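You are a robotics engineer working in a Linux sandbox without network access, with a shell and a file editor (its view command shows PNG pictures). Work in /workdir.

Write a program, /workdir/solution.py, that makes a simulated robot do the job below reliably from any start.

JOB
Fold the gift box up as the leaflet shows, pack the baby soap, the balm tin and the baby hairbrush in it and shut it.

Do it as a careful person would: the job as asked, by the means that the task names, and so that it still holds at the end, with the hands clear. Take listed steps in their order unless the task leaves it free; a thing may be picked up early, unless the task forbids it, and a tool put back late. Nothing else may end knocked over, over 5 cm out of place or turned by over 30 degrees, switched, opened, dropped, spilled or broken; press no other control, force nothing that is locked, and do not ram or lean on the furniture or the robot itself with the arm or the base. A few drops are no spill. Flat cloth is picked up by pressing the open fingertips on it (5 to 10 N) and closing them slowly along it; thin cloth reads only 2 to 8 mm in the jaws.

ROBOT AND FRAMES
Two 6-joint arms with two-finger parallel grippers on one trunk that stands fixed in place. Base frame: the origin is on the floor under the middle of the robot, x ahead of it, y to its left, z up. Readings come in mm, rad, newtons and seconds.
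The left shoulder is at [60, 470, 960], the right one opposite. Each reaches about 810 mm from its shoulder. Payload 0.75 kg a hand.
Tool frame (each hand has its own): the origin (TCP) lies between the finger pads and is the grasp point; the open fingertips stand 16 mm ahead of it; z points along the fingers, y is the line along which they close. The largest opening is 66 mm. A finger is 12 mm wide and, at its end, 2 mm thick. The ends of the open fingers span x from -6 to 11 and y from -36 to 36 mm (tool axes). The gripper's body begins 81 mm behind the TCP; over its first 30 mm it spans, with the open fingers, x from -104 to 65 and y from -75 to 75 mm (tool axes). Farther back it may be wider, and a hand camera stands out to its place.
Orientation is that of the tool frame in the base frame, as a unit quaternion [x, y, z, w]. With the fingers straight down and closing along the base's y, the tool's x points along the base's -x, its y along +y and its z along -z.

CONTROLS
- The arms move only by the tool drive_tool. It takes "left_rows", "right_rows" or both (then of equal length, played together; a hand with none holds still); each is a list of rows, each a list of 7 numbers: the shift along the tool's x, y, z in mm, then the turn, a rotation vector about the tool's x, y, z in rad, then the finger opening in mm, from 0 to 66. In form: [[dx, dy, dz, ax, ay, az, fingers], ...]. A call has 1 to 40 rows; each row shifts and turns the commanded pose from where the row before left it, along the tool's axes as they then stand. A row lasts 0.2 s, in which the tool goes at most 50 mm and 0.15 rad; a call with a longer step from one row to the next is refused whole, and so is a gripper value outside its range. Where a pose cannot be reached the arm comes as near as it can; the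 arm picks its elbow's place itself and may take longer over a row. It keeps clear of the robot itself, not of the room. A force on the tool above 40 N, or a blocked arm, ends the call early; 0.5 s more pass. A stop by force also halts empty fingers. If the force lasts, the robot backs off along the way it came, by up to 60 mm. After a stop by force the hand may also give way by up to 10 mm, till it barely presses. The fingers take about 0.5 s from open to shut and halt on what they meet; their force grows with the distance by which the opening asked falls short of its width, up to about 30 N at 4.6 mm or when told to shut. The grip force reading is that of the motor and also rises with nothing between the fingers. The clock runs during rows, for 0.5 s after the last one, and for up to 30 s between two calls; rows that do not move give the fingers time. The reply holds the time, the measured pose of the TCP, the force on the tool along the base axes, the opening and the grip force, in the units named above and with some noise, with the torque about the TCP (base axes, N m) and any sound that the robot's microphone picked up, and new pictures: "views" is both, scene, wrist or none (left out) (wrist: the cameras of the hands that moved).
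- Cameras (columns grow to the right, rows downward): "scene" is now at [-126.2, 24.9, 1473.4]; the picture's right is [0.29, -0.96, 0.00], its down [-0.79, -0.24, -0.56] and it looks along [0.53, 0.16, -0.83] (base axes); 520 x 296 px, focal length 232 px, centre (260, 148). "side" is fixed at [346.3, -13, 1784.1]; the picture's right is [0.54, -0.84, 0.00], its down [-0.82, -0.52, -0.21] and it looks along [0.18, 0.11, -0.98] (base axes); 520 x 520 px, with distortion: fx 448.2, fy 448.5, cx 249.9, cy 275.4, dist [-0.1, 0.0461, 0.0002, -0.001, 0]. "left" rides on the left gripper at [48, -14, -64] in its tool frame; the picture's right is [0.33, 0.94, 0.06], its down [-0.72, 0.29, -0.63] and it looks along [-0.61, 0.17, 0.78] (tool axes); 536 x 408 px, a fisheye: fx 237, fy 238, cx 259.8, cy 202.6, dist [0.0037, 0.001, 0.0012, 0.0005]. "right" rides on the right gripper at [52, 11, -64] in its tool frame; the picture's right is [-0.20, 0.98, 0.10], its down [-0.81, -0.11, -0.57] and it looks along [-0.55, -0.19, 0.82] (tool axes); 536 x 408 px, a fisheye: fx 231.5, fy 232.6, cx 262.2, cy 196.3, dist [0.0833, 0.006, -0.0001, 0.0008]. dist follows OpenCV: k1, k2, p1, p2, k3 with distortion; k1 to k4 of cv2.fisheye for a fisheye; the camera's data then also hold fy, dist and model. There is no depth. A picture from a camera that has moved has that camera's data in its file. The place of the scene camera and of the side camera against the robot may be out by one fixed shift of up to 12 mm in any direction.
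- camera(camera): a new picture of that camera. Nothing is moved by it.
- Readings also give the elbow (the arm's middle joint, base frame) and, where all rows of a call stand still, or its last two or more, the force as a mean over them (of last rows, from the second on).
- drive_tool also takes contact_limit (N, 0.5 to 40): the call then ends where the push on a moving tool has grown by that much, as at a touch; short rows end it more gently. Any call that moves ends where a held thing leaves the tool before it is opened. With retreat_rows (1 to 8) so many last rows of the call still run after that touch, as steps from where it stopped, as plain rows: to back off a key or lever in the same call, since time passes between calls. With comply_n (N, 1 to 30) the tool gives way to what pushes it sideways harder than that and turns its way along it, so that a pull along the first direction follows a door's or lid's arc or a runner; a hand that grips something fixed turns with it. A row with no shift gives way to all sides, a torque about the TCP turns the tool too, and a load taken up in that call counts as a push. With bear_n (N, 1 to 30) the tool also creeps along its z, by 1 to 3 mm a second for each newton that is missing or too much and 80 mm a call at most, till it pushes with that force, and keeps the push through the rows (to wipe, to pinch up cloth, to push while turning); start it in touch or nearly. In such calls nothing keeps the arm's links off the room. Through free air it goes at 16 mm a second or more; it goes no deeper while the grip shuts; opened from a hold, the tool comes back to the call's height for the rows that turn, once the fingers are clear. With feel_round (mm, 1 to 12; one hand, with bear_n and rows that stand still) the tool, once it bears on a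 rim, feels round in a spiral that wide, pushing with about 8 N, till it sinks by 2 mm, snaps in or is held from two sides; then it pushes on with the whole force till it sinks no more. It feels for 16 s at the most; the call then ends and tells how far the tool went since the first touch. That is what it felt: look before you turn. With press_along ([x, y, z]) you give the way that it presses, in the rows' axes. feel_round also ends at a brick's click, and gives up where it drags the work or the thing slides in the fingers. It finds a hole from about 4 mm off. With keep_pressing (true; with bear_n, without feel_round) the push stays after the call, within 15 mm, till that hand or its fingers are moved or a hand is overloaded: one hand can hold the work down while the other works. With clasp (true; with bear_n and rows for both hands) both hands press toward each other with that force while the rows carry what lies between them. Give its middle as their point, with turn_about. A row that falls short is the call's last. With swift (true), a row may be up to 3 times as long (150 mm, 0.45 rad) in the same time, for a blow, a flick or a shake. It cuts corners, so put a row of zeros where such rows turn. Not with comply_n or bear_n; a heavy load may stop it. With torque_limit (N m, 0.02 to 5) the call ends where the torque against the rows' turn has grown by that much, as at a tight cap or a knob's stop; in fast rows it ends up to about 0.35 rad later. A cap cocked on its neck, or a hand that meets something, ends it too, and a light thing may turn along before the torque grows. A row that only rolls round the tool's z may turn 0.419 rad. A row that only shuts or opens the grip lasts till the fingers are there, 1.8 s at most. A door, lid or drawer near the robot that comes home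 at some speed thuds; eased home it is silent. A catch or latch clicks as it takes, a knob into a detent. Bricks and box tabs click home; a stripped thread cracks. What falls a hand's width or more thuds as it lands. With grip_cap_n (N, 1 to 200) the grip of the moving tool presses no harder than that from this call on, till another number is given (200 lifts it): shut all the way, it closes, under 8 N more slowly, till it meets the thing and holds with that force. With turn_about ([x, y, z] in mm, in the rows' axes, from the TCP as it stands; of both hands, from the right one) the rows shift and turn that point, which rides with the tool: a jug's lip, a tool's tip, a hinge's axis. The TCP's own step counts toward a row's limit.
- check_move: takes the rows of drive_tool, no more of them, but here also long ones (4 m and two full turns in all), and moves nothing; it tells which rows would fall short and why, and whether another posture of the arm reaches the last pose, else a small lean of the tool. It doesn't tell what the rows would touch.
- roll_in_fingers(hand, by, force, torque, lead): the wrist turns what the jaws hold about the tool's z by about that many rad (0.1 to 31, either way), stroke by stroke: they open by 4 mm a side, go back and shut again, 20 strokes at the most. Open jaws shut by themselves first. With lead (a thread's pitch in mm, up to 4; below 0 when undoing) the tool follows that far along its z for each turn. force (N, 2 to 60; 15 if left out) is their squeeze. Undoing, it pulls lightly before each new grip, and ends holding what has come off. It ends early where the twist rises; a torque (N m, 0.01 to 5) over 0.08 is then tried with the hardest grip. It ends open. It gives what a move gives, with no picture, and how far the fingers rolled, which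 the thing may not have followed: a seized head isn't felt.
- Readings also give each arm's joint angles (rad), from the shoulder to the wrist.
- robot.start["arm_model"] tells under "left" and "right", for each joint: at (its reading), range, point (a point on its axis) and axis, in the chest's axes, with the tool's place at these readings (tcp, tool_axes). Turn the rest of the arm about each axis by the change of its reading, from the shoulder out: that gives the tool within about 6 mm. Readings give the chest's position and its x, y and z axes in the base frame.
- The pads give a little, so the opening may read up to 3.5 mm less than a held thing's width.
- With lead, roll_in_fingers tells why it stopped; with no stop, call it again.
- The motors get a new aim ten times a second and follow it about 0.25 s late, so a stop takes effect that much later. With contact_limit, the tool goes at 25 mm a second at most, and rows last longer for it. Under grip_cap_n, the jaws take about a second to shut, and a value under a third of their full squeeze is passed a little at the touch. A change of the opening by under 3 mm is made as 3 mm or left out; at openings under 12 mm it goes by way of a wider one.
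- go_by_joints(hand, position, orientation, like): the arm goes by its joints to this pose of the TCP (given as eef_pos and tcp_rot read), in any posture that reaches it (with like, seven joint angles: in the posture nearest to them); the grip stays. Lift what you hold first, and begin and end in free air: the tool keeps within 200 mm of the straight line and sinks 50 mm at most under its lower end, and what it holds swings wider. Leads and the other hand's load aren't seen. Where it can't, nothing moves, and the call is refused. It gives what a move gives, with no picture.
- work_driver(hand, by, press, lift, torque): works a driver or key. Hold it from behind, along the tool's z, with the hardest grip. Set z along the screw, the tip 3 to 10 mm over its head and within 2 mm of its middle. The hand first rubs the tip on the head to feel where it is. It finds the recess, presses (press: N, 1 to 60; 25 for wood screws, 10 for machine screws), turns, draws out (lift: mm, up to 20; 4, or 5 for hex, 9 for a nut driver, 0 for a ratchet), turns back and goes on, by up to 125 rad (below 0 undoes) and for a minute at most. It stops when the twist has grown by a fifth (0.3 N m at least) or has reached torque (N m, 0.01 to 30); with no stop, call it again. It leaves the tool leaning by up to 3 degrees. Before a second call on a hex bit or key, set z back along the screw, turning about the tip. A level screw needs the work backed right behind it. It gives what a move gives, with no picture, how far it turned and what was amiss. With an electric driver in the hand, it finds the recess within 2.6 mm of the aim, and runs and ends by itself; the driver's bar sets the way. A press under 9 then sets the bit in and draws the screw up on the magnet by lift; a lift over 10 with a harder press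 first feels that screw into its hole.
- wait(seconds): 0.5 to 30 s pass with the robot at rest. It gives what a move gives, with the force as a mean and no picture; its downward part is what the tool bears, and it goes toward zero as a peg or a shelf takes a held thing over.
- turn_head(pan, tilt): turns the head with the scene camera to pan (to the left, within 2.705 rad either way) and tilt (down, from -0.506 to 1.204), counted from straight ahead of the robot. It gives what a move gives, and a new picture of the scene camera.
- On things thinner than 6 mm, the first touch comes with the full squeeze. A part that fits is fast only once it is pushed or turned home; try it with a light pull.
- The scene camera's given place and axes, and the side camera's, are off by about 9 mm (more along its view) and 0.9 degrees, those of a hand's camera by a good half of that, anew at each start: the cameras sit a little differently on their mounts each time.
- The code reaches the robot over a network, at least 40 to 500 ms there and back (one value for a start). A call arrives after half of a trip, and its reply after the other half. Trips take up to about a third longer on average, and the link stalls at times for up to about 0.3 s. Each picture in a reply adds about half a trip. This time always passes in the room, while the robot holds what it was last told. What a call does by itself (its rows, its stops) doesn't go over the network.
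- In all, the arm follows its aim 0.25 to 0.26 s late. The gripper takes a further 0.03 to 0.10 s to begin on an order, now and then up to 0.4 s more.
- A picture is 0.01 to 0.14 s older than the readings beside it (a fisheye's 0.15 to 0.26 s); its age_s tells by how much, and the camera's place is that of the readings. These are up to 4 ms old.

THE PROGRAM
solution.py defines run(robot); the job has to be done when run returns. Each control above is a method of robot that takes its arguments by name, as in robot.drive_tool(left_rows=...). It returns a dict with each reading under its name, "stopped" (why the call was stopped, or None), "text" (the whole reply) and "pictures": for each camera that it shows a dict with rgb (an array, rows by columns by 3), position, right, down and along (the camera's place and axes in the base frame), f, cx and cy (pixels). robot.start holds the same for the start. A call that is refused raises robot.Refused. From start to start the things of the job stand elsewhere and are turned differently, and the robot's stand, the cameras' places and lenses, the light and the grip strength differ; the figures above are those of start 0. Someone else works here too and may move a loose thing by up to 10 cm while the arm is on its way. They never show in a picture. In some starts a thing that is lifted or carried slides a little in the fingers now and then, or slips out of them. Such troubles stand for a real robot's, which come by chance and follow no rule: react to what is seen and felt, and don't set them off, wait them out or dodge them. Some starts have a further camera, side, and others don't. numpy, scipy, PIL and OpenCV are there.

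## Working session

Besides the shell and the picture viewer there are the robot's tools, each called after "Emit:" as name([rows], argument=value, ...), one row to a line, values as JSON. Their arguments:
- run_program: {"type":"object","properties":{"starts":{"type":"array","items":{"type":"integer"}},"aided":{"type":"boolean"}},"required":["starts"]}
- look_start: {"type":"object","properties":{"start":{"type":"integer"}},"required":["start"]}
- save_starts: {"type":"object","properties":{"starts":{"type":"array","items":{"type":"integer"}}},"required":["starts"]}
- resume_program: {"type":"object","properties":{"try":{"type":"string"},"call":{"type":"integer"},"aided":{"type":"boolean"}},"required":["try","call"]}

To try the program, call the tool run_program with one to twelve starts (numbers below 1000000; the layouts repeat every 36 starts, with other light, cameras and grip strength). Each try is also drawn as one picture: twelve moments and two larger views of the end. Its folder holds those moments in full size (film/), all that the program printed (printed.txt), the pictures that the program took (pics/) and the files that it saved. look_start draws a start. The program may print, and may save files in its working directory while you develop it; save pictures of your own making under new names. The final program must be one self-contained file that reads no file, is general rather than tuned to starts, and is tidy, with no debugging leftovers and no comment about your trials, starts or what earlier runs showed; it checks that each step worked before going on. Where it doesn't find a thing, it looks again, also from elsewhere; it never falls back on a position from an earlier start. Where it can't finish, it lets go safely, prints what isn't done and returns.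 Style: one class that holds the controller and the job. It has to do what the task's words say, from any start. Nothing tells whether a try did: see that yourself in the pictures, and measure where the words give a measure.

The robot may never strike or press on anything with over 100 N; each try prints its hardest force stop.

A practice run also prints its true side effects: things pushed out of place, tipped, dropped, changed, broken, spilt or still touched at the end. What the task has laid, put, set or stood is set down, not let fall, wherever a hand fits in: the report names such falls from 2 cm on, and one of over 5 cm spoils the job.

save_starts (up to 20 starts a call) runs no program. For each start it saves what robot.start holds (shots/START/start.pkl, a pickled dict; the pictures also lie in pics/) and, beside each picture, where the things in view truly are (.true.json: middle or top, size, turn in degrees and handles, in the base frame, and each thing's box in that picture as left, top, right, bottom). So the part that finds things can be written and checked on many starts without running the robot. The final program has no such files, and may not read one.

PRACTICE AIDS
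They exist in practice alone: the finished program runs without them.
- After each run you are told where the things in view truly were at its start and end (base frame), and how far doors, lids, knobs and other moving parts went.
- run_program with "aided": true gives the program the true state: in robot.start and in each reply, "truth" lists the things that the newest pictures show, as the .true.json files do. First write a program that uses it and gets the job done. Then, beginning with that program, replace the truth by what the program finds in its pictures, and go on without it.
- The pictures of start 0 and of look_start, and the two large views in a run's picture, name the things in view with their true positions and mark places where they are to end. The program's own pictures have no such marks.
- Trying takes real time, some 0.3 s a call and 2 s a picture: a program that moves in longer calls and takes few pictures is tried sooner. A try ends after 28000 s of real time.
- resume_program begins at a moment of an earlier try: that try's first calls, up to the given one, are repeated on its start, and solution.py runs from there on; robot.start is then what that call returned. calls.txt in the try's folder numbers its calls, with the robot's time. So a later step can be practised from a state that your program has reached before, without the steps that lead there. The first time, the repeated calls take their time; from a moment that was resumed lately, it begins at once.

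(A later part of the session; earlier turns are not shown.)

```bash
cd /workdir && wc -l src/*.py && cat mk2.sh pr.sh ed.py x.py && cat src/a_geom.py
```

```text
  252 src/a_geom.py
   62 src/aid.py
  220 src/b_pix.py
  279 src/c_ctrl.py
  245 src/d_see.py
  292 src/e_fold.py
   83 src/f_slide.py
  113 src/g_pack.py
   23 src/h_job.py
 1569 total
cat src/[a-h]_*.py src/aid.py $1 > solution.py
for d in $(ls -d /workdir/runs/$(ls /workdir/runs | tail -1 | cut -c1-3)*); do echo "== $(basename $d) last call: $(tail -1 $d/calls.txt | cut -c1-20)"; tail -c ${1:-5000} $d/out.txt; done
import re
def sub(f,a,b,n=1):
    s=open('/workdir/src/'+f).read();assert s.count(a)>=1,('missing',a[:60]);assert n!=1 or s.count(a)==1,('many',a[:60]);open('/workdir/src/'+f,'w').write(s.replace(a,b))
def put(f,name,text):
    """replace def/assignment `name` (method or top level) by text"""
    s=open('/workdir/src/'+f).read();m=re.search(r'^( *)(def %s\(|%s = )'%(name,name),s,re.M);assert m,name
    k=len(m[1]);e=re.search(r'^ {0,%d}[^ \n})\]]'%k,s[m.end():],re.M);i=s.index('\n',m.end())+1
    e=re.search(r'^ {0,%d}[^ \n})\]]'%k,s[i:],re.M);end=i+e.start() if e else len(s)
    old=s[m.start():end];tail=old[len(old.rstrip('\n')):]
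    open('/workdir/src/'+f,'w').write(s[:m.start()]+(text.strip('\n')+tail if text else '')+s[end:])
def run(robot):
    j=Aided(robot)
    try:
        j.survey();j.mark('surveyed');j.arrange();j.calibrate(8,[150,220])
    except Exception:
        import traceback;print(traceback.format_exc()[-900:])
    j.save()
"""Folds a roll-end gift box, packs three things in it and shuts it, with two soft arms.

Lengths are in mm, forces in N and hinge angles in degrees. The box frame has its origin in
the middle of the box's floor, y toward the lid and z up.
"""
import re
from collections import namedtuple
from itertools import product

import cv2
import numpy as np
from scipy.linalg import block_diag
from scipy.ndimage import map_coordinates
from scipy.optimize import least_squares
from scipy.spatial import ConvexHull, cKDTree
from scipy.spatial.distance import cdist
from scipy.spatial.transform import Rotation

X, Y, Z = np.eye(3)
ZERO = np.zeros(3)

# The arms.
ARMS = ("left", "right")
OTHER = {"left": "right", "right": "left"}
MIRROR = {"left": -1.0, "right": 1.0}
SHOULDER = {"left": np.array([60.0, 470, 960]), "right": np.array([60.0, -470, 960])}
UPPER_ARM, FOREARM, HAND, CRANK = np.hypot(300, 59.55), 300.0, 199.74, np.arctan2(59.55, 300)
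JOINT_LOW = np.array([-1.6, -1.2, 0.55, -2.3, 0.25, -2.9])    # off the stops and the singular postures
JOINT_HIGH = np.array([1.9, 1.17, 2.9, 2.3, 2.1, 2.9])
STIFFNESS = np.array([70, 265, 270, 80, 90, 40]) * 1e3        # N mm per rad
LAG = np.r_[np.zeros(6), 0, -21, -14, -45, -94, 0, 0.5, 15, 7, 2.2, 3.8, 1.6, np.zeros(6)] * 1e-3   # see lag_terms
LAG_SPREAD = np.r_[[8e3] * 3, [20] * 3, 0, 5, 5, 40, 30, 0, 1.5, 4, 3, 2, 2, 2, 1.5, [3] * 5] * 1e-3
WORK_PLACE = np.array([400.0, 0, 800])
PARKED = np.array([0.25, -0.55, 2.0, 0.0, 1.6, 0.0])
TIP = np.array([3.5, 0.0, 16.0])                              # between the fingers' ends, tool frame
PLATE_EDGE, PLATE_TOP = 195.0, 835.0                          # the plate that carries the arms

# Where the fingertips are to be, how the hand is turned and opened, and how it pushes there.
Way = namedtuple("Way", "tip rot grip push", defaults=(0.0, ZERO))
Panel = namedtuple("Panel", "parent hinge axis outline")
Thing = namedtuple("Thing", "centre heading size")


def mirrored(outline):
    return [(-x, y) for x, y in outline[::-1]]


def whole(half):
    return half + mirrored(half)


# The blank.
CARD, WALL = 3.0, 49.0
SIDE = [(86.5, -88.2), (135.5, -88.2), (135.5, 88.2), (86.5, 88.2)]
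FRONT_EAR = [(90.5, -147.3), (123.5, -147.3), (133.6, -127.4), (133.6, -88.2), (90.5, -88.2)]
BACK_EAR = [(90.5, 88.2), (133.6, 88.2), (133.6, 126.1), (123.5, 146.1), (90.5, 146.1)]
WING = [(82, 147.5), (96.6, 153.7), (108.8, 167.3), (122.8, 192.9), (122.8, 292.6), (82, 309)]
PANELS = {
    "floor": Panel(None, None, None, whole([(86.5, -91.6), (86.5, 91.5)])),
    "left side": Panel("floor", -86.5 * X, Y, mirrored(SIDE)),
    "right side": Panel("floor", 86.5 * X, -Y, SIDE),
    "left front ear": Panel("left side", -88.2 * Y, -X, mirrored(FRONT_EAR)),
    "right front ear": Panel("right side", -88.2 * Y, -X, FRONT_EAR),
    "left back ear": Panel("left side", 88.2 * Y, X, mirrored(BACK_EAR)),
    "right back ear": Panel("right side", 88.2 * Y, X, BACK_EAR),
    "front wall": Panel("floor", -91.6 * Y, -X, whole([(87.5, -140.7), (87.5, -91.6)])),
    "wall top": Panel("front wall", -140.7 * Y, -X, whole([(84, -147.5), (84, -140.7)])),
    "inner wall": Panel("wall top", -147.5 * Y, -X, whole(
        [(29.8, -193.6), (31.8, -196.5), (63.3, -196.5), (65.3, -193.6), (80.8, -193.6), (83.6, -147.5)])),
    "back wall": Panel("floor", 91.5 * Y, X, whole([(87.5, 91.5), (87.5, 140.5)])),
    "lid": Panel("back wall", 140.5 * Y, X, whole([(82, 140.5), (82, 315.9)])),
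    "left wing": Panel("lid", -82 * X, Y, mirrored(WING)),
    "right wing": Panel("lid", 82 * X, -Y, WING),
    "flap": Panel("lid", 313.8 * Y, X, whole([(77.8, 313.8), (65.1, 356)])),
}


def unit(v):
    return v / (np.linalg.norm(v, axis=-1, keepdims=True) + 1e-12)


def spin(axis, angle):
    """Rotation matrices about a unit axis, for one angle in rad or an array of them."""
    k = np.array([[0, -axis[2], axis[1]], [axis[2], 0, -axis[0]], [-axis[1], axis[0], 0]])
    angle = np.asarray(angle)[..., None, None]
    return np.eye(3) + np.sin(angle) * k + (1 - np.cos(angle)) * (k @ k)


def turn(axis, degrees):
    return spin(axis, np.radians(degrees))


def rotvec(matrix):
    return Rotation.from_matrix(matrix).as_rotvec()


def bearing(v):
    return np.degrees(np.arctan2(v[1], v[0]))


def pointing(heading, lean=0.0, sway=0.0, roll=0.0):
    """Fingers down, with their ends leant toward a heading and swayed to its left, rolled about themselves."""
    return turn(Z, heading) @ turn(Y, -lean) @ turn(X, sway) @ turn(Z, roll) @ np.diag([-1.0, 1, -1])


def forward(arm, q):
    """TCP, tool axes, joint places and joint axes for joint angles q of shape (..., 6)."""
    m, q = MIRROR[arm], np.moveaxis(q, -1, 0)
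    waist = spin(Z, m * q[0])
    elbow = SHOULDER[arm] + (waist @ spin(Y, q[1] + CRANK))[..., 2] * UPPER_ARM
    fore = waist @ spin(Y, q[1] + q[2]) @ spin(Z, m * q[3])
    wrist = elbow + fore[..., 2] * FOREARM
    rot = fore @ spin(Y, q[4]) @ spin(Z, m * q[5])
    shoulder = np.broadcast_to(SHOULDER[arm], wrist.shape)
    places = np.stack([shoulder, shoulder, elbow, wrist, wrist, wrist], -2)
    axes = np.stack([m * waist[..., 2], waist[..., 1], waist[..., 1],
                     m * fore[..., 2], fore[..., 1], m * rot[..., 2]], -2)
    return wrist + rot[..., 2] * HAND, rot, places, axes


def inverse(arm, tcp, rot):
    """Joint angles, elbow up and wrist bent down; a pose out of reach gives a straight elbow."""
    m, d = MIRROR[arm], tcp - rot[..., 2] * HAND - SHOULDER[arm]
    span = np.linalg.norm(d, axis=-1)
    waist, slope = np.arctan2(d[..., 1], d[..., 0]), np.arccos(d[..., 2] / span)
    upper = slope - np.arccos(np.clip((UPPER_ARM ** 2 + span ** 2 - FOREARM ** 2) / (2 * UPPER_ARM * span), -1, 1))
    fore = slope + np.arccos(np.clip((FOREARM ** 2 + span ** 2 - UPPER_ARM ** 2) / (2 * FOREARM * span), -1, 1))
    w = np.swapaxes(spin(Z, waist) @ spin(Y, fore), -1, -2) @ rot
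    return np.stack([m * waist, upper - CRANK, fore - upper + CRANK, m * np.arctan2(w[..., 1, 2], w[..., 0, 2]),
                     np.arccos(np.clip(w[..., 2, 2], -1, 1)), m * np.arctan2(w[..., 2, 1], -w[..., 2, 0])], -1)


def lag_terms(arm, q, sense):
    """How the joints' lag depends on an error in the commanded pose, on sag, on friction and on a local rest."""
    tcp, _, places, axes = forward(arm, q)
    jacobian = np.hstack([np.cross(axes, WORK_PLACE - places), axes]).T
    masses = np.array([0.3 * places[1] + 0.7 * places[2], (places[2] + places[3]) / 2, (places[3] + tcp) / 2])
    moments = -np.cross(axes[:, None], masses - places[:, None])[..., 2] / 1000
    weight = (moments * [[0, 0, 0], [1, 1, 1], [0, 1, 1], [0, 0, 1], [0, 0, 1], [0, 0, 0]]).sum(1)
    return np.hstack([np.linalg.inv(jacobian), np.diag(weight), np.diag(sense), np.eye(6)])


def hand_balls():
    """Balls that cover a hand: x, y, z, radius, and the share of the opening by which y grows."""
    balls = [(3.5 - 0.07 * d, s * (0.8 + 0.2 * d), 16 - d, 3.5 + 0.27 * d, s / 2)
             for d in (8, 20, 36, 56, 80) for s in (-1, 1)]
    balls += [(-7, s * 20, -92, 27, s / 2) for s in (-1, 1)]
    balls += [(-7, y, -100, 30, 0) for y in (-36, 0, 36)]
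    balls += [(-82, 0, -104, 31, 0), (-50, 0, -112, 22, 0), (52, 0, -74, 27, 0),
              (0, 0, -135, 38, 0), (0, 0, -190, 38, 0)]
    return np.array(balls)


HAND_BALLS = hand_balls()
FINGER_BALLS = 8                                              # the first balls, which may touch the work
FOREARM_BALLS = np.linspace(0.15, 1, 6)[:, None]
RADII = np.r_[HAND_BALLS[:, 3], np.full(len(FOREARM_BALLS), 38.0)]


def arm_balls(arm, q, grip=66.0):
    """The middles of the balls that cover a hand and its forearm."""
    tcp, rot, places, _ = forward(arm, q)
    local = HAND_BALLS[:, :3] + np.asarray(grip)[..., None, None] * HAND_BALLS[:, 4:] * Y
    elbow, wrist = places[..., 2:3, :], places[..., 3:4, :]
    hand = tcp[..., None, :] + local @ np.swapaxes(rot, -1, -2)
    return np.concatenate([hand, wrist + FOREARM_BALLS * (elbow - wrist)], -2)


def panel_frames(pose, angles):
    """For each panel the rotation and shift that take its flat outline to where it now is."""
    frames = {"floor": (spin(Z, pose[3]), np.array(pose[:3], float))}
    for name, panel in list(PANELS.items())[1:]:
        rot, shift = frames[panel.parent]
        fold = turn(panel.axis, angles.get(name, 0.0))
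        frames[name] = (rot @ fold, shift + rot @ (panel.hinge - fold @ panel.hinge))
    return frames


def card_distance(points, frames):
    """Distance from points to the nearest of these panels, each taken as a rectangle."""
    nearest = np.full(points.shape[:-1], np.inf)
    for name, (rot, shift) in frames.items():
        outline = np.pad(PANELS[name].outline, ((0, 0), (0, 1)))
        local = (points - shift) @ rot
        nearest = np.minimum(nearest, np.linalg.norm(local - np.clip(local, outline.min(0), outline.max(0)), axis=-1))
    return nearest


class Setback(Exception):
    """A step did not go as planned."""


def shifted(way, by):
    return way._replace(tip=way.tip + by)


def overhang(rot):
    """How far the lowest corner of a fingertip lies below the middle of its inner edge."""
    return 4.85 * abs(rot[2, 0]) + 1.56 * abs(rot[2, 1])


def finger_section(rot, up, height):
    """The corners of the shut fingers' section at this height over their tip, from the tip."""
    corners = np.array(list(product((-4.85, 4.85), (-1.56, 1.56), (0,)))) @ rot.T
    edges = np.array(list(product((-0.349, 0.209), (-0.416, 0.416), (-1,)))) @ rot.T
    return corners + edges * np.maximum((height - corners @ up) / np.maximum(edges @ up, 0.1), 0)[:, None]


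def outline_of(thing):
    """Points all over the top and the bottom of a loose thing."""
    grid = np.array(list(product(np.linspace(-0.5, 0.5, 7), (-0.5, 0, 0.5), (-0.5, 0.5))))
    grid[:, :2] /= np.maximum(1, np.hypot(*grid.T[:2]) / (0.5 if thing.size[0] == thing.size[1] else 1))[:, None]
    return thing.centre + (grid * thing.size) @ turn(Z, thing.heading).T


def crowding(room):
    """The cost of having only so much room."""
    return np.where(room > 3, (np.maximum(30 - room, 0) / 8) ** 2, np.inf)


HOLD_POSTURES = np.array(list(product((0, 15, 27, 36, 44, 52), (-30, -15, 0, 15, 30), range(-135, 136, 45)))).T
HOLD_TURNS = pointing(0, *HOLD_POSTURES)
HOLD_COSTS = (HOLD_POSTURES[0] / 35) ** 2 + (HOLD_POSTURES[1] / 30) ** 2 + (HOLD_POSTURES[2] / 150) ** 2
ANY_POSTURES = np.array([(heading, lean, 0, roll) for lean in (0, 15, 27, 36, 44) for roll in range(0, 360, 45)
                         for heading in range(0, 360, 30 if lean else 360)]).T
ANY_TURNS, ANY_COSTS = pointing(*ANY_POSTURES), (ANY_POSTURES[1] / 25) ** 2
DRAG_FORCE, BALANCE = 19.0, 65.0

# Panels that are folded while their neighbour lies flat: middle of the crease, way out, width, places along the edge.
FLAT_FOLDS = {
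    "left side": (-86.5 * X, -X, 49, [-50, -25, 0, 25, 50]),
    "right side": (86.5 * X, X, 49, [-50, -25, 0, 25, 50]),
    "inner wall": (-147.5 * Y, -Y, 46.1, [-12, 0, 12]),
    "left wing": (-82 * X + 243 * Y, -X, 40.8, [-30, 0, 30]),
    "right wing": (82 * X + 243 * Y, X, 40.8, [-30, 0, 30]),
    "flap": (313.8 * Y, Y, 42.2, [-30, 0, 30]),
}
FRONT = ("front wall", "left front ear", "right front ear")
BITE_TILT, BITE_PRESS = 35.0, 25.0
# The leading fingertip's way down the inner wall, from the front crease: y, z, lean, opening, push along y and z.
TUCK_PATH = [(4, 66, 30, 44, 6, -3), (12, 64, 30, 44, 7, -6), (19, 58, 30, 44, 4, -7), (26, 49, 28, 44, 2, -6),
             (33, 38, 20, 39, 0, -4), (36, 25, 10, 39, 0, -3), (33, 14, 2, 35, 0, -3), (30, 4, -3, 32, 0, -3),
             (29, 3, -3, 30, 0, -1)]
Jaws = namedtuple("Jaws", "crease out rot")


def astride(jaws, heel, tilt, opening):
    """The way that has one finger on the card, so far out from a crease, and the other raised by a tilt."""
    raised = turn(np.cross(jaws.out, Z), tilt)
    rot = raised @ jaws.rot
    return Way(jaws.crease + heel * jaws.out + (CARD / 2 + overhang(rot)) * Z + opening / 2 * raised @ jaws.out,
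               rot, opening)
```

```bash
cd /workdir && cat src/b_pix.py
```

```text
# A picture with its own small error of pose and what was found in it: rims of dark things (pixel and outward
# normal), the dots on the card's cut edges, and for each pixel how much it speaks for card.
View = namedtuple("View", "name picture joints nudge rims dots card")


def to_pixels(picture, d):
    """Pixels of directions given in the camera's axes."""
    side = np.linalg.norm(d[..., :2], axis=-1, keepdims=True) + 1e-9
    if picture.get("model") == "fisheye":
        angle = np.arctan2(side, d[..., 2:])
        radius = angle * np.polyval([*picture["dist"][::-1], 1], np.minimum(angle, 1.6) ** 2)
    else:
        radius = side / np.maximum(d[..., 2:], 0.1 * side)
    return d[..., :2] * radius / side * [picture["f"], picture.get("fy", picture["f"])] + [picture["cx"], picture["cy"]]


def to_rays(picture, pixels):
    """Directions, in the camera's axes, of pixels."""
    flat = (pixels - [picture["cx"], picture["cy"]]) / [picture["f"], picture.get("fy", picture["f"])]
    angles = np.linspace(0, 1.46, 600)
    radii = (to_pixels(picture, np.c_[np.sin(angles), 0 * angles, np.cos(angles)])[:, 0] - picture["cx"]) / picture["f"]
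    angle = np.interp(np.linalg.norm(flat, axis=-1, keepdims=True), radii, angles)
    return np.concatenate([unit(flat) * np.sin(angle), np.cos(angle)], -1)


def camera_axes(picture):
    return Rotation.from_matrix(np.c_[picture["right"], picture["down"], picture["along"]]).as_matrix()


def sample(image, pixels, outside=0):
    return map_coordinates(image, [pixels[..., 1], pixels[..., 0]], order=0, cval=outside)


def disc(size):
    return cv2.getStructuringElement(cv2.MORPH_ELLIPSE, (size, size))


def find_rims(dark, light):
    """Where a mask ends against something lighter, to a fraction of a pixel, with the outward normals."""
    rims = [np.zeros((0, 4))]
    for contour in cv2.findContours(dark, cv2.RETR_LIST, cv2.CHAIN_APPROX_NONE)[0]:
        if len(contour) >= 30:
            points = contour[:, 0].astype(float)
            along = unit(np.roll(points, -4, 0) - np.roll(points, 4, 0))
            rims.append(np.c_[points, -along[:, 1], along[:, 0]][::3])
    rims, steps = np.vstack(rims), np.arange(-4, 5.1, 0.5)
    across = rims[:, None, :2] + steps[:, None] * rims[:, None, 2:]
    profile = map_coordinates(light, [across[..., 1], across[..., 0]], order=1)
    rise = np.maximum(profile[:, 2:] - profile[:, :-2], 0)
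    weight = np.maximum(rise - 0.6 * rise.max(1, keepdims=True), 0) + 1e-9
    offset = weight @ steps[1:-1] / weight.sum(1)
    rims[:, :2] += offset[:, None] * rims[:, 2:]
    return rims[(profile[:, -4:].min(1) > 1.5 * profile[:, :3].mean(1) + 28) & (abs(offset) < 3)]


def find_features(picture):
    rgb = cv2.GaussianBlur(picture["rgb"].astype(np.float32), (0, 0), 0.7)
    red, green, blue = np.moveaxis(rgb, 2, 0)
    close_up = picture.get("model") == "fisheye"
    plain = cv2.morphologyEx(red, cv2.MORPH_OPEN, disc(7 if close_up else 1))
    teal = (green - red) / (green + red + 20) > 0.17
    dark = teal | (plain < np.maximum(22, 0.38 * cv2.dilate(plain, disc(11))))
    dark = cv2.morphologyEx(dark.astype(np.uint8), cv2.MORPH_OPEN, disc(3))
    dots = (red == cv2.dilate(red, disc(5))) & (red > 1.6 * plain + 20) & (red > blue + 4) & (dark > 0)
    dots &= cv2.dilate(teal.astype(np.uint8), disc(25)) > 0
    card = np.where(dark, np.where(teal, 1.0, 0.0), np.clip((25 - plain) / 30, -1, 0)).astype(np.float32)
    return find_rims(dark, plain), np.argwhere(dots)[:, ::-1].astype(float), card


def card_edges():
    """The edges of each panel's two faces and of its middle layer: panel, layer, both ends, and whether it is dotted."""
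    edges = []
    for (index, (name, panel)), layer in product(enumerate(PANELS.items()), (-1, 1, 0)):
        for a, b in zip(panel.outline, np.roll(panel.outline, -1, 0)):
            dotted = not layer and abs(a[0] + b[0]) > 200 and abs(a[1] - b[1]) > abs(a[0] - b[0])
            edges.append((index, layer, *a, layer * CARD / 2, *b, layer * CARD / 2, dotted))
    return np.array(edges)


EDGES = card_edges()
EDGE_STEPS = np.ceil(np.linalg.norm(EDGES[:, 5:8] - EDGES[:, 2:5], axis=1) / 8).astype(int)
STEP_EDGE = np.repeat(np.arange(len(EDGES)), EDGE_STEPS)
STEP_SHARE = np.concatenate([np.arange(count) / count for count in EDGE_STEPS])[:, None]
LOOPS = np.split(np.arange(len(STEP_EDGE)), np.flatnonzero(np.diff(EDGES[STEP_EDGE, 1])) + 1)
NEXT_STEP = np.concatenate([np.roll(loop, -1) for loop in LOOPS])
TWIN_STEP = np.concatenate([LOOPS[i + (1, -1, 0)[i % 3]] for i in range(len(LOOPS))])      # on the other face


def edge_ends(pose, angles):
    rots, shifts = (np.array(part)[EDGES[:, 0].astype(int)] for part in zip(*panel_frames(pose, angles).values()))
    return np.einsum("nij,nkj->kni", rots, EDGES[:, 2:8].reshape(-1, 2, 3)) + shifts


def draw_card(picture, place, axes, ends):
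    """The pixels that the card covers, and its edges as short pieces between pixels."""
    points = ends[0, STEP_EDGE] * (1 - STEP_SHARE) + ends[1, STEP_EDGE] * STEP_SHARE
    pixels = to_pixels(picture, (points - place) @ axes)
    cover, fixed = np.zeros(picture["rgb"].shape[:2], np.uint8), np.round(16 * pixels).astype(np.int32)
    for loop in LOOPS:
        cv2.fillPoly(cover, [fixed[loop]], 1, shift=4)
    return cover, np.stack([pixels, pixels[NEXT_STEP]], 1)


def pair_up(points, normals, pieces, outward, gate):
    """For the points that lie within a gate of a piece that faces their way: their numbers and the pieces'."""
    if not len(points) or not len(pieces):
        return np.zeros(0, int), np.zeros(0, int)
    tree = cKDTree(np.c_[pieces.mean(1), (gate + 8) * outward])
    near = tree.query(np.c_[points, (gate + 8) * normals], range(1, min(4, len(pieces)) + 1))[1]
    along, off = pieces[near, 1] - pieces[near, 0], points[:, None] - pieces[near, 0]
    off -= along * np.clip((off * along).sum(-1) / ((along ** 2).sum(-1) + 1e-9), 0, 1)[..., None]
    gap = np.hypot(np.linalg.norm(off, axis=-1), 1.5 * gate * np.linalg.norm(normals[:, None] - outward[near], axis=-1))
    kept = np.flatnonzero(gap.min(1) < gate)
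    return kept, near[kept, gap[kept].argmin(1)]


def match_card(view, place, axes, ends, gate):
    """The rays of the rims and dots that lie near an edge of the card as it is believed to be, and those edges."""
    cover, pieces = draw_card(view.picture, place, axes, ends)
    outward = unit(pieces[:, 1] - pieces[:, 0]) @ [[0, 1], [-1, 0]]
    beside = pieces.mean(1) + np.array([1.5, 4, -1.5, -4])[:, None, None] * outward
    ahead, behind = sample(cover, beside, 1).reshape(2, 2, -1).any(1)
    outward[ahead] *= -1
    outer, dotted = np.flatnonzero((ahead != behind) & (EDGES[STEP_EDGE, 1] != 0)), np.flatnonzero(EDGES[STEP_EDGE, 8])
    outer = outer[((pieces[outer] - pieces[TWIN_STEP[outer]]).mean(1) * outward[outer]).sum(1) >= 0]
    rims, at_rims = pair_up(view.rims[:, :2], view.rims[:, 2:], pieces[outer], outward[outer], gate)
    dots, at_dots = pair_up(view.dots, 0 * view.dots, pieces[dotted], 0 * outward[dotted], gate)
    rays = to_rays(view.picture, np.vstack([view.rims[rims, :2], view.dots[dots]]))
    return rays, STEP_EDGE[np.r_[outer[at_rims], dotted[at_dots]]]


def off_edges(view, place, axes, ends, rays):
    """By how many pixels rays pass the edges with these ends."""
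    return view.picture["f"] * (unit(np.cross(ends[0] - place, ends[1] - place)) @ axes * rays).sum(1)


def finger_outline(picture, place, axes):
    """Points along the outline of the open fingers' ends, in the tool frame, and their outward normals in a picture."""
    points, normals = [], []
    for side in (1, -1):
        corners = np.array([(x + slope * back, side * (33 + y + flare * back), 16 - back) for (x, slope), (y, flare), back
                            in product(((-1.3, -0.349), (8.4, 0.209)), ((0, 0.08), (1.56, 0.416)), (0, 35))])
        seen = (corners - place) @ axes
        hull = corners[cv2.convexHull(np.float32(seen[:, :2] / seen[:, 2:]), returnPoints=False).ravel()]
        for a, b in zip(hull, np.roll(hull, -1, 0)):
            if max(a[2], b[2]) > 0:
                line = np.linspace(a, b, int(np.linalg.norm(b - a)) + 2)
                points.append((line[1:] + line[:-1]) / 2)
                normals.append(unit(np.diff(to_pixels(picture, (line - place) @ axes), axis=0)) @ [[0, -1], [1, 0]])
    return np.vstack(points), np.vstack(normals)


NUDGE = (0.5, 0.5, 0.5, 0.002, 0.002, 0.002)


def level_grid(middle, reach, cell):
    """Points on a level plane round a middle: rows go along x, columns along y."""
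    x, y = (cell * np.arange(-(r // cell), r // cell + 1) for r in reach)
    return middle + x[:, None, None] * X + y[:, None] * Y


# The loose things: length, width and height, and their looks as level layers from the table up. A layer is
# round or square, with its middle, half its length and width, and its tints against the table.
SIZES = {"tin": (53, 53, 21), "soap": (77, 49, 22), "brush": (122, 34, 20)}
GRIP_WIDTH, GRIP_HEIGHT = {"tin": 52, "soap": 48, "brush": 18}, {"tin": 10, "soap": 10, "brush": 5}
LOOKS = {
    "soap": [(3, 0, 0, 0, 56, 43, -0.06, 0, 0, 0), (4, 0, 0, 0, 45, 32, -0.14, 0, 0, 0.4),
             *[(30, 0, 0, z, 35.5, 22.7, -0.2, 0.05, 0.35, 1) for z in (0, 7, 14)],
             (30, 0, 0, 22, 35.5, 22.7, 0.1, 0.03, 0.4, 1), (30, 0, 6, 22, 35.5, 16.7, 0.27, -0.04, -0.12, 1)],
    "tin": [(2, 0, 0, 0, 42, 42, -0.06, 0, 0, 0), (2, 0, 0, 0, 32, 32, -0.12, 0, 0, 0.4),
            *[(2, 0, 0, z, 24.5, 24.5, -0.2, 0, -0.03, 1) for z in (0, 7, 14, 21)],
            (2, 0, 0, 21, 22.5, 22.5, 0.17, 0.1, -0.1, 1)],
    "brush": [(3, -3, 0, 0, 85, 34, -0.04, 0, 0, 0), (4, -26, 0, 0, 41, 17, -0.15, 0, 0, 0.4),
              (2, 32, 0, 0, 31, 24, -0.13, 0, 0, 0.4), (5, -26, 0, 7, 38, 8, 0.13, 0.06, 0.13, 1),
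              (2, 32, 0, 7, 25, 16, 0.05, 0.06, 0.13, 1), (4, 29, 0, 17, 14, 8, 0.13, 0.01, 0, 1)],
}


def headings(name, step):
    return np.arange(0, 360, 360 if name == "tin" else step)


def tints(rgb):
    """For each pixel how light, pink, yellow and rich in edges it is."""
    light = np.log(np.float32(rgb) + 15)
    edges = np.linalg.norm(cv2.GaussianBlur(light, (0, 0), 0.7) - cv2.GaussianBlur(light, (0, 0), 1.4), axis=2)
    red, green, blue = np.moveaxis(cv2.GaussianBlur(light, (0, 0), 0.8), -1, 0)
    return np.dstack([(red + green + blue) / 3, red - green, (red + green) / 2 - blue,
                      np.clip(cv2.GaussianBlur(edges, (0, 0), 1) / 0.06, 0, 1)])


def draw_thing(name, heading, slant, cell):
    """The tints of a thing as seen along a slant on a level grid at the height of its top, and where they count."""
    grid = level_grid(SIZES[name][2] * Z, [SIZES[name][0] / 2 + 32] * 2, cell / 2)
    image = np.zeros((*grid.shape[:2], 4), np.float32)
    for power, x, y, z, length, width, *tint in LOOKS[name]:
        local = (grid + slant * (SIZES[name][2] - z)) @ turn(Z, heading) - [x, y, 0]
        image[abs(local[..., 0] / length) ** power + abs(local[..., 1] / width) ** power < 1] = tint
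    return cv2.GaussianBlur(image, (0, 0), 2)[::2, ::2], np.float32(image[::2, ::2].any(2))


def likeness(image, drawn, near):
    """For every place in an image of tints, its correlation with a drawn thing."""
    weights, near = np.float32([1, 4, 2, 0.35]), near / near.sum()
    image, drawn = (image - image.mean((0, 1))) * weights, (drawn - np.einsum("ij,ijk", near, drawn)) * weights
    shared = sum(cv2.filter2D(image[..., k], -1, drawn[..., k] * near) for k in range(4))
    spread = cv2.filter2D((image ** 2).sum(2), -1, near) - (cv2.filter2D(image, -1, near) ** 2).sum(2)
    own = (near * (drawn ** 2).sum(2)).sum()
    return shared / np.sqrt(own * (abs(spread) + 0.1 * own))


EYE_TO_TIP = np.array([-46.0, 0, 80])


def in_sight(directions):
    """Whether directions in a tool's axes are in its camera's picture, clear of the open fingers."""
    pitch = np.degrees(np.arctan2(-directions[..., 0], directions[..., 2]))
    return (pitch > -6) & (pitch < 70) & (abs(directions[..., 1]) < np.where(pitch < 27, 0.72, 0.28))
```

```bash
cd /workdir && cat src/c_ctrl.py
```

```text
class GiftBoxJob:
    """The controller of the two arms, and the job."""

    def __init__(self, robot):
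        self.robot, self.reading = robot, robot.start
        self.offsets = {arm: np.zeros(6) for arm in ARMS}     # true joint angles less the read ones
        self.shift = {arm: np.zeros(3) for arm in ARMS}       # true place of the arm less the stated one
        self.lag = {arm: LAG.copy() for arm in ARMS}
        self.lag_doubt = {arm: np.diag(LAG_SPREAD ** 2) for arm in ARMS}
        self.grip = {arm: float(np.clip(self.reading[arm + "_grip_width"], 0, 66)) for arm in ARMS}
        self.aim, self.push, self.trim, self.sense, self.command = {}, {}, {}, {}, {}
        for arm in ARMS:
            self.take_over(arm)
        self.bracket, self.blind = {}, {}
        self.mount = {name: np.zeros(6) for name in (*ARMS, "scene")}     # how each camera is off its stated pose
        self.pose = np.array([0, 0, PLATE_TOP - 95, 0])       # the box: x, y, z and yaw in rad, until it is seen
        self.margin = 50.0                                    # kept from everything until the arms are calibrated
        self.angles = {name: 0.0 for name in PANELS}
        self.things, self.packed, self.carrying = {}, set(), None
        self.leaflet, self.table = np.zeros((0, 3)), None

    # ---- Where the arms are

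    def joints(self, arm):
        return np.delete(np.array(self.reading[arm + "_joint angles"], float), 2)

    def take_over(self, arm):
        """Go on from where the arm is measured to be."""
        self.aim[arm], self.push[arm] = self.joints(arm), ZERO
        self.trim[arm], self.sense[arm] = np.zeros(6), np.zeros(6)
        self.forget_lag(arm, np.r_[:6, 18:24])
        self.command[arm] = forward(arm, self.aim[arm] + self.lead(arm))[:2]

    def forget_lag(self, arm, terms):
        doubt = self.lag_doubt[arm]
        self.lag[arm][terms] = doubt[terms] = doubt[:, terms] = 0
        doubt[terms, terms] = LAG_SPREAD[terms] ** 2

    def lead(self, arm):
        return lag_terms(arm, self.aim[arm], self.sense[arm]) @ self.lag[arm]

    def learn_lag(self, arm):
        """A Kalman step on how far the joints, at rest in free air, are from their aim."""
        terms, doubt = lag_terms(arm, self.aim[arm], self.sense[arm]), self.lag_doubt[arm]
        noise = 0.001 + LAG[12:18] * (1 - abs(self.sense[arm]))
        gain = doubt @ terms.T @ np.linalg.inv(terms @ doubt @ terms.T + np.diag(noise ** 2))
        self.lag[arm] += gain @ (self.aim[arm] + self.trim[arm] - self.joints(arm))
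        self.lag_doubt[arm] = doubt - gain @ terms @ doubt

    def fingertips(self, arm, q=None):
        """The true place of the fingertips and the true tool axes, now or at read joint angles q."""
        tcp, rot, _, _ = forward(arm, (self.joints(arm) if q is None else q) + self.offsets[arm])
        return tcp + rot @ TIP + self.shift[arm], rot

    def solve(self, arm, tip, rot):
        return inverse(arm, tip - rot @ TIP - self.shift[arm], rot) - self.offsets[arm]

    def in_room(self, way):
        rot = spin(Z, self.pose[3])
        return Way(self.pose[:3] + rot @ way.tip, rot @ way.rot, way.grip, rot @ way.push)

    def in_box(self, point):
        return (point - self.pose[:3]) @ spin(Z, self.pose[3])

    def tip_in_box(self, arm):
        return self.in_box(self.fingertips(arm)[0])

    # ---- Driving the soft joints

    def drive(self, steps, **options):
        """Play steps (joint angles, opening, push, trim), leading each joint by its load and its friction."""
        first, count = 0, max(len(s) for s in steps.values()) + 2     # the last rows stand still
        while first < count:
            rows = {arm + "_rows": [self.row(arm, *s[min(i, len(s) - 1)]) for i in range(first, min(count, first + 40))]
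                    for arm, s in steps.items()}
            self.reading = self.robot.drive_tool(**rows, **options)
            stop, short = self.reading["stopped"] or "", "out of reach" in self.reading["text"]
            if stop:                                          # a stop relaxes both arms
                steps = {arm: steps.get(arm, [self.step(arm)]) for arm in ARMS}
            for arm in steps if stop or short else ():
                self.take_over(arm)
            if short or stop and (self.carrying or "left the tool" not in stop):
                raise Setback(stop or "a pose was out of reach")
            first = min(first + int(row[1]), count - 2) if (row := re.search(r"row (\d+)", stop)) else first + 40

    def step(self, arm):
        return self.aim[arm], self.grip[arm], self.push[arm], self.trim[arm]

    def row(self, arm, q, grip, push, trim):
        tcp, rot, places, axes = forward(arm, q)
        load = np.cross(axes, tcp + rot @ TIP - places) @ push / STIFFNESS
        stuck = self.sense[arm] * (push[2] > -8)              # under a firm press, friction lasts only as long as motion
        self.sense[arm] = np.clip(stuck + (q - self.aim[arm]) / 0.0015, -1, 1)
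        if push[2] < -8:
            self.sense[arm][1:3] = np.maximum(self.sense[arm][1:3], 0)
        self.aim[arm], self.grip[arm], self.push[arm], self.trim[arm] = q, grip, push, trim
        tcp, rot, _, _ = forward(arm, q + load + trim + self.lead(arm))
        place, axes = self.command[arm]
        step, twist = (tcp - place) @ axes, rotvec(axes.T @ rot)
        step, twist = step / max(1, np.linalg.norm(step) / 49.5), twist / max(1, np.linalg.norm(twist) / 0.149)
        self.command[arm] = place + axes @ step, axes @ Rotation.from_rotvec(twist).as_matrix()
        return [*map(float, step), *map(float, twist), float(np.clip(grip, 0, 66))]

    def move(self, ways, pace=25.0, keep_trim=False, **options):
        """Take one hand, or both in step, in straight lines through ways given in the box frame."""
        last = {arm: Way(*self.fingertips(arm, self.aim[arm]), push=self.push[arm]) for arm in ways}
        steps = {arm: [] for arm in ways}
        for goals in zip(*ways.values()):
            goals = dict(zip(ways, map(self.in_room, goals)))
            twists = {arm: rotvec(last[arm].rot.T @ way.rot) for arm, way in goals.items()}
            count = int(np.ceil(max(max(np.linalg.norm(way.tip - last[arm].tip) / pace, np.linalg.norm(twists[arm]) / 0.08,
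                                        np.linalg.norm(way.push - last[arm].push) / 4, 1) for arm, way in goals.items())))
            for (arm, way), t in product(goals.items(), np.arange(1, count + 1) / count):
                tip, rot, _, push = last[arm]
                q = self.solve(arm, tip + t * (way.tip - tip), rot @ Rotation.from_rotvec(t * twists[arm]).as_matrix())
                steps[arm].append((q, way.grip, push + t * (way.push - push)))
            last = goals
        for arm, path in steps.items():
            fade = np.linspace(1, float(keep_trim), len(path) + 1)[1:]
            steps[arm] = [(*step, share * self.trim[arm]) for step, share in zip(path, fade)]
        self.drive(steps, **options)

    def miss(self, arm):
        """From where the fingertips are meant to be to where they are, along the box's axes."""
        return (self.fingertips(arm)[0] - self.fingertips(arm, self.aim[arm])[0]) @ spin(Z, self.pose[3])

    def settle(self, arm, within=1.2, tries=3):
        """In free air: learn how the joints lag, and make up for it."""
        for left in range(tries, -1, -1):
            self.learn_lag(arm)
            if not left or np.linalg.norm(self.miss(arm)) < within:
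                return
            lag = self.aim[arm] - self.joints(arm)
            self.sense[arm] = np.where(abs(lag) > 0.001, np.sign(lag), self.sense[arm])
            self.drive({arm: [self.step(arm)]})

    def track(self, arm, ways, pace=5.0):
        """Follow ways against a load that is not known well, trimming the joints by their lag after each."""
        for way in ways:
            self.move({arm: [way]}, pace, keep_trim=True)
            self.trim[arm] = np.clip(self.trim[arm] + 0.7 * (self.aim[arm] - self.joints(arm)), -0.05, 0.05)

    # ---- Choosing postures and routes

    def balls(self, arm, q, grip):
        return arm_balls(arm, q + self.offsets[arm], grip) + self.shift[arm]

    def clearance(self, balls, panels=(), touching=True):
        """Room between each ball and the table, the robot's plate, the leaflet, loose things and these panels."""
        over = np.stack([balls[..., 0] - PLATE_EDGE, balls[..., 2] - PLATE_TOP], -1)
        room = np.linalg.norm(np.maximum(over, 0), axis=-1) + np.minimum(over.max(-1), 0)
        clutter = np.vstack([self.leaflet] + [outline_of(thing) for thing in self.things.values()])
        if len(clutter):
            room = np.minimum(room, cKDTree(clutter).query(balls, distance_upper_bound=90 + self.margin)[0])
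        frames = panel_frames(self.pose, self.angles)
        table = balls[..., 2] - self.pose[2] - RADII
        card = card_distance(balls, {name: frames[name] for name in panels}) - RADII
        if touching:
            table[..., :FINGER_BALLS] += 30
            card[..., :FINGER_BALLS] = 3 * card[..., :FINGER_BALLS] + 6
        return np.minimum(room - RADII, np.minimum(table, card)) - self.margin

    def standing(self, but=()):
        """The panels that are off the table, but for these and what hangs on them."""
        frames, names, skipped = panel_frames(self.pose, self.angles), [], set(but)
        for name, panel in PANELS.items():
            if panel.parent in skipped:
                skipped.add(name)
            if name not in skipped and frames[name][0][2, 2] < 0.99:
                names.append(name)
        return names

    def rate(self, arm, options, panels):
        """(cost, option, joint angles) for those options (own cost, ways, details) that an arm can do, best first."""
        if not options:
            return []
        rot = spin(Z, self.pose[3])
        tips = np.array([[way.tip for way in option[1]] for option in options]) @ rot.T + self.pose[:3]
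        q = self.solve(arm, tips, rot @ np.array([[way.rot for way in option[1]] for option in options]))
        spare = np.minimum(q - JOINT_LOW, JOINT_HIGH - q).min((1, 2))
        able = np.flatnonzero((spare > 0) & (abs(np.diff(q, axis=1)).max((1, 2), initial=0) < 2))
        if not len(able):
            return []
        balls = self.balls(arm, q[able], [[way.grip for way in options[i][1]] for i in able])
        room = self.clearance(balls, panels).min((1, 2))
        costs = np.array([options[i][0] for i in able]) + crowding(room) + 40 * np.maximum(0.15 - spare[able], 0)
        return [(costs[i], options[able[i]], q[able[i]]) for i in np.argsort(costs) if np.isfinite(costs[i])]

    def choose(self, options, panels=(), arms=ARMS):
        """The best (cost, arm, option) for a step that one hand does alone."""
        best = [(cost, arm, option) for arm in arms for cost, option, _ in self.rate(arm, options, panels)[:1]]
        if not best:
            raise Setback("out of reach")
        return min(best, key=lambda b: b[0])

    def side_axes(self, side):
        """The way up a side wall that is propped from within, and the way in from its face."""
        rot = turn(PANELS[side].axis, min(self.angles[side], 85))
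        return rot @ unit(PANELS[side].hinge), rot @ Z

    def holds(self, arm, spots, propped=None):
        """Options for pressing shut fingers on one of these spots, moved over to prop a side wall if one is named."""
        options = []
        for spot in spots:
            heading = bearing(np.r_[spot, 0] - self.in_box(SHOULDER[arm]))
            rots = turn(Z, heading) @ HOLD_TURNS
            for rot, cost in zip(rots, HOLD_COSTS):
                tip, inward = np.array([*spot, CARD / 2 + overhang(rot)]), ZERO
                if propped:
                    up, inward = self.side_axes(propped)
                    section = tip + finger_section(rot, up, WALL - tip[2]) - PANELS[propped].hinge
                    corner = section[(section @ inward).argmin()]
                    tip[0] -= (corner @ inward - CARD / 2) / inward[0]
                    if abs(tip[0]) > 78 or abs(corner[1]) > 78:
                        continue
                options.append((cost, [Way(tip + 70 * Z + 18 * inward, rot), Way(tip, rot)], None))
        return options

    def pairs(self, options, moving, helps, propped=None, count=1):
        """The best (cost, working arm, its option, the other's ways) for a step that needs both hands."""
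        found = []
        for arm in ARMS:
            works = self.rate(arm, options, self.standing(but=moving))
            holds = works and self.rate(OTHER[arm], helps(OTHER[arm]), [name for name in self.standing() if name != propped])
            if not holds:
                continue
            hold_costs = np.array([hold[0] for hold in holds])
            hold_balls = arm_balls(OTHER[arm], np.array([hold[2][1] for hold in holds])).reshape(-1, 3)
            for cost, option, q in works[:30]:
                if len(found) == count and cost + hold_costs[0] >= found[-1][0]:
                    break
                gaps = (cdist(hold_balls, arm_balls(arm, q).reshape(-1, 3)) - np.tile(RADII, len(q))).min(1)
                total = cost + hold_costs + crowding(1.5 * (gaps.reshape(-1, len(RADII)) - RADII).min(1) - 9)
                if np.isfinite(total.min()):
                    found = sorted(found + [(total.min(), arm, option, holds[total.argmin()][1][1])], key=lambda f: f[0])[:count]
        if not found:
            raise Setback("out of reach")
        return found

    def route(self, arm, stops):
        path, last = [], self.aim[arm]
        for q in stops:
            tcp, rot, _, _ = forward(arm, np.linspace(last, q, 11))
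            fastest = max(np.linalg.norm(np.diff(tcp, axis=0), axis=1).max() / 40,
                          np.linalg.norm(rotvec(np.swapaxes(rot[:-1], 1, 2) @ rot[1:]), axis=1).max() / 0.135)
            path += list(np.linspace(last, q, int(max(10 * fastest, abs(q - last).max() / 0.2)) + 2)[1:])
            last = q

    def travel(self, arm, goal, grip=None):
        """Go through free air to joint angles, over the top or by the parking place where the direct way is tight."""
        grip = self.grip[arm] if grip is None else grip
        other = arm_balls(OTHER[arm], self.joints(OTHER[arm]))

        def raised(q, by):
            return q - [0, by, 0, 0, 0, 0]

        def room(path):
            balls = self.balls(arm, path, np.full(len(path), max(grip, self.grip[arm])))
            apart = (np.linalg.norm(arm_balls(arm, path)[:, :, None] - other, axis=-1) - RADII).min(-1) - RADII
            return np.minimum(self.clearance(balls, self.standing(), touching=False), apart).min(1)

        routes = [[goal]] + [[raised(self.aim[arm], by), *via, raised(goal, by), goal]
                             for via in ([], [PARKED]) for by in (0.15, 0.3, 0.5)] + [[PARKED, goal]]
        paths = [self.route(arm, stops) for stops in routes]
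        enough = min(35, room(np.array([self.aim[arm], goal])).min() - 3)
        path = max(paths, key=lambda p: min(room(p).min(), enough) - 0.01 * len(p))
        self.drive({arm: [(q, grip, ZERO, np.zeros(6)) for q in path]})

    def reach(self, arm, way):
        way = self.in_room(way)
        self.forget_lag(arm, np.r_[18:24])
        self.travel(arm, self.solve(arm, way.tip, way.rot), way.grip)
        self.settle(arm, within=6)

    def park(self, arm):
        if abs(self.aim[arm] - PARKED).max() > 0.05:
            self.travel(arm, PARKED)
```

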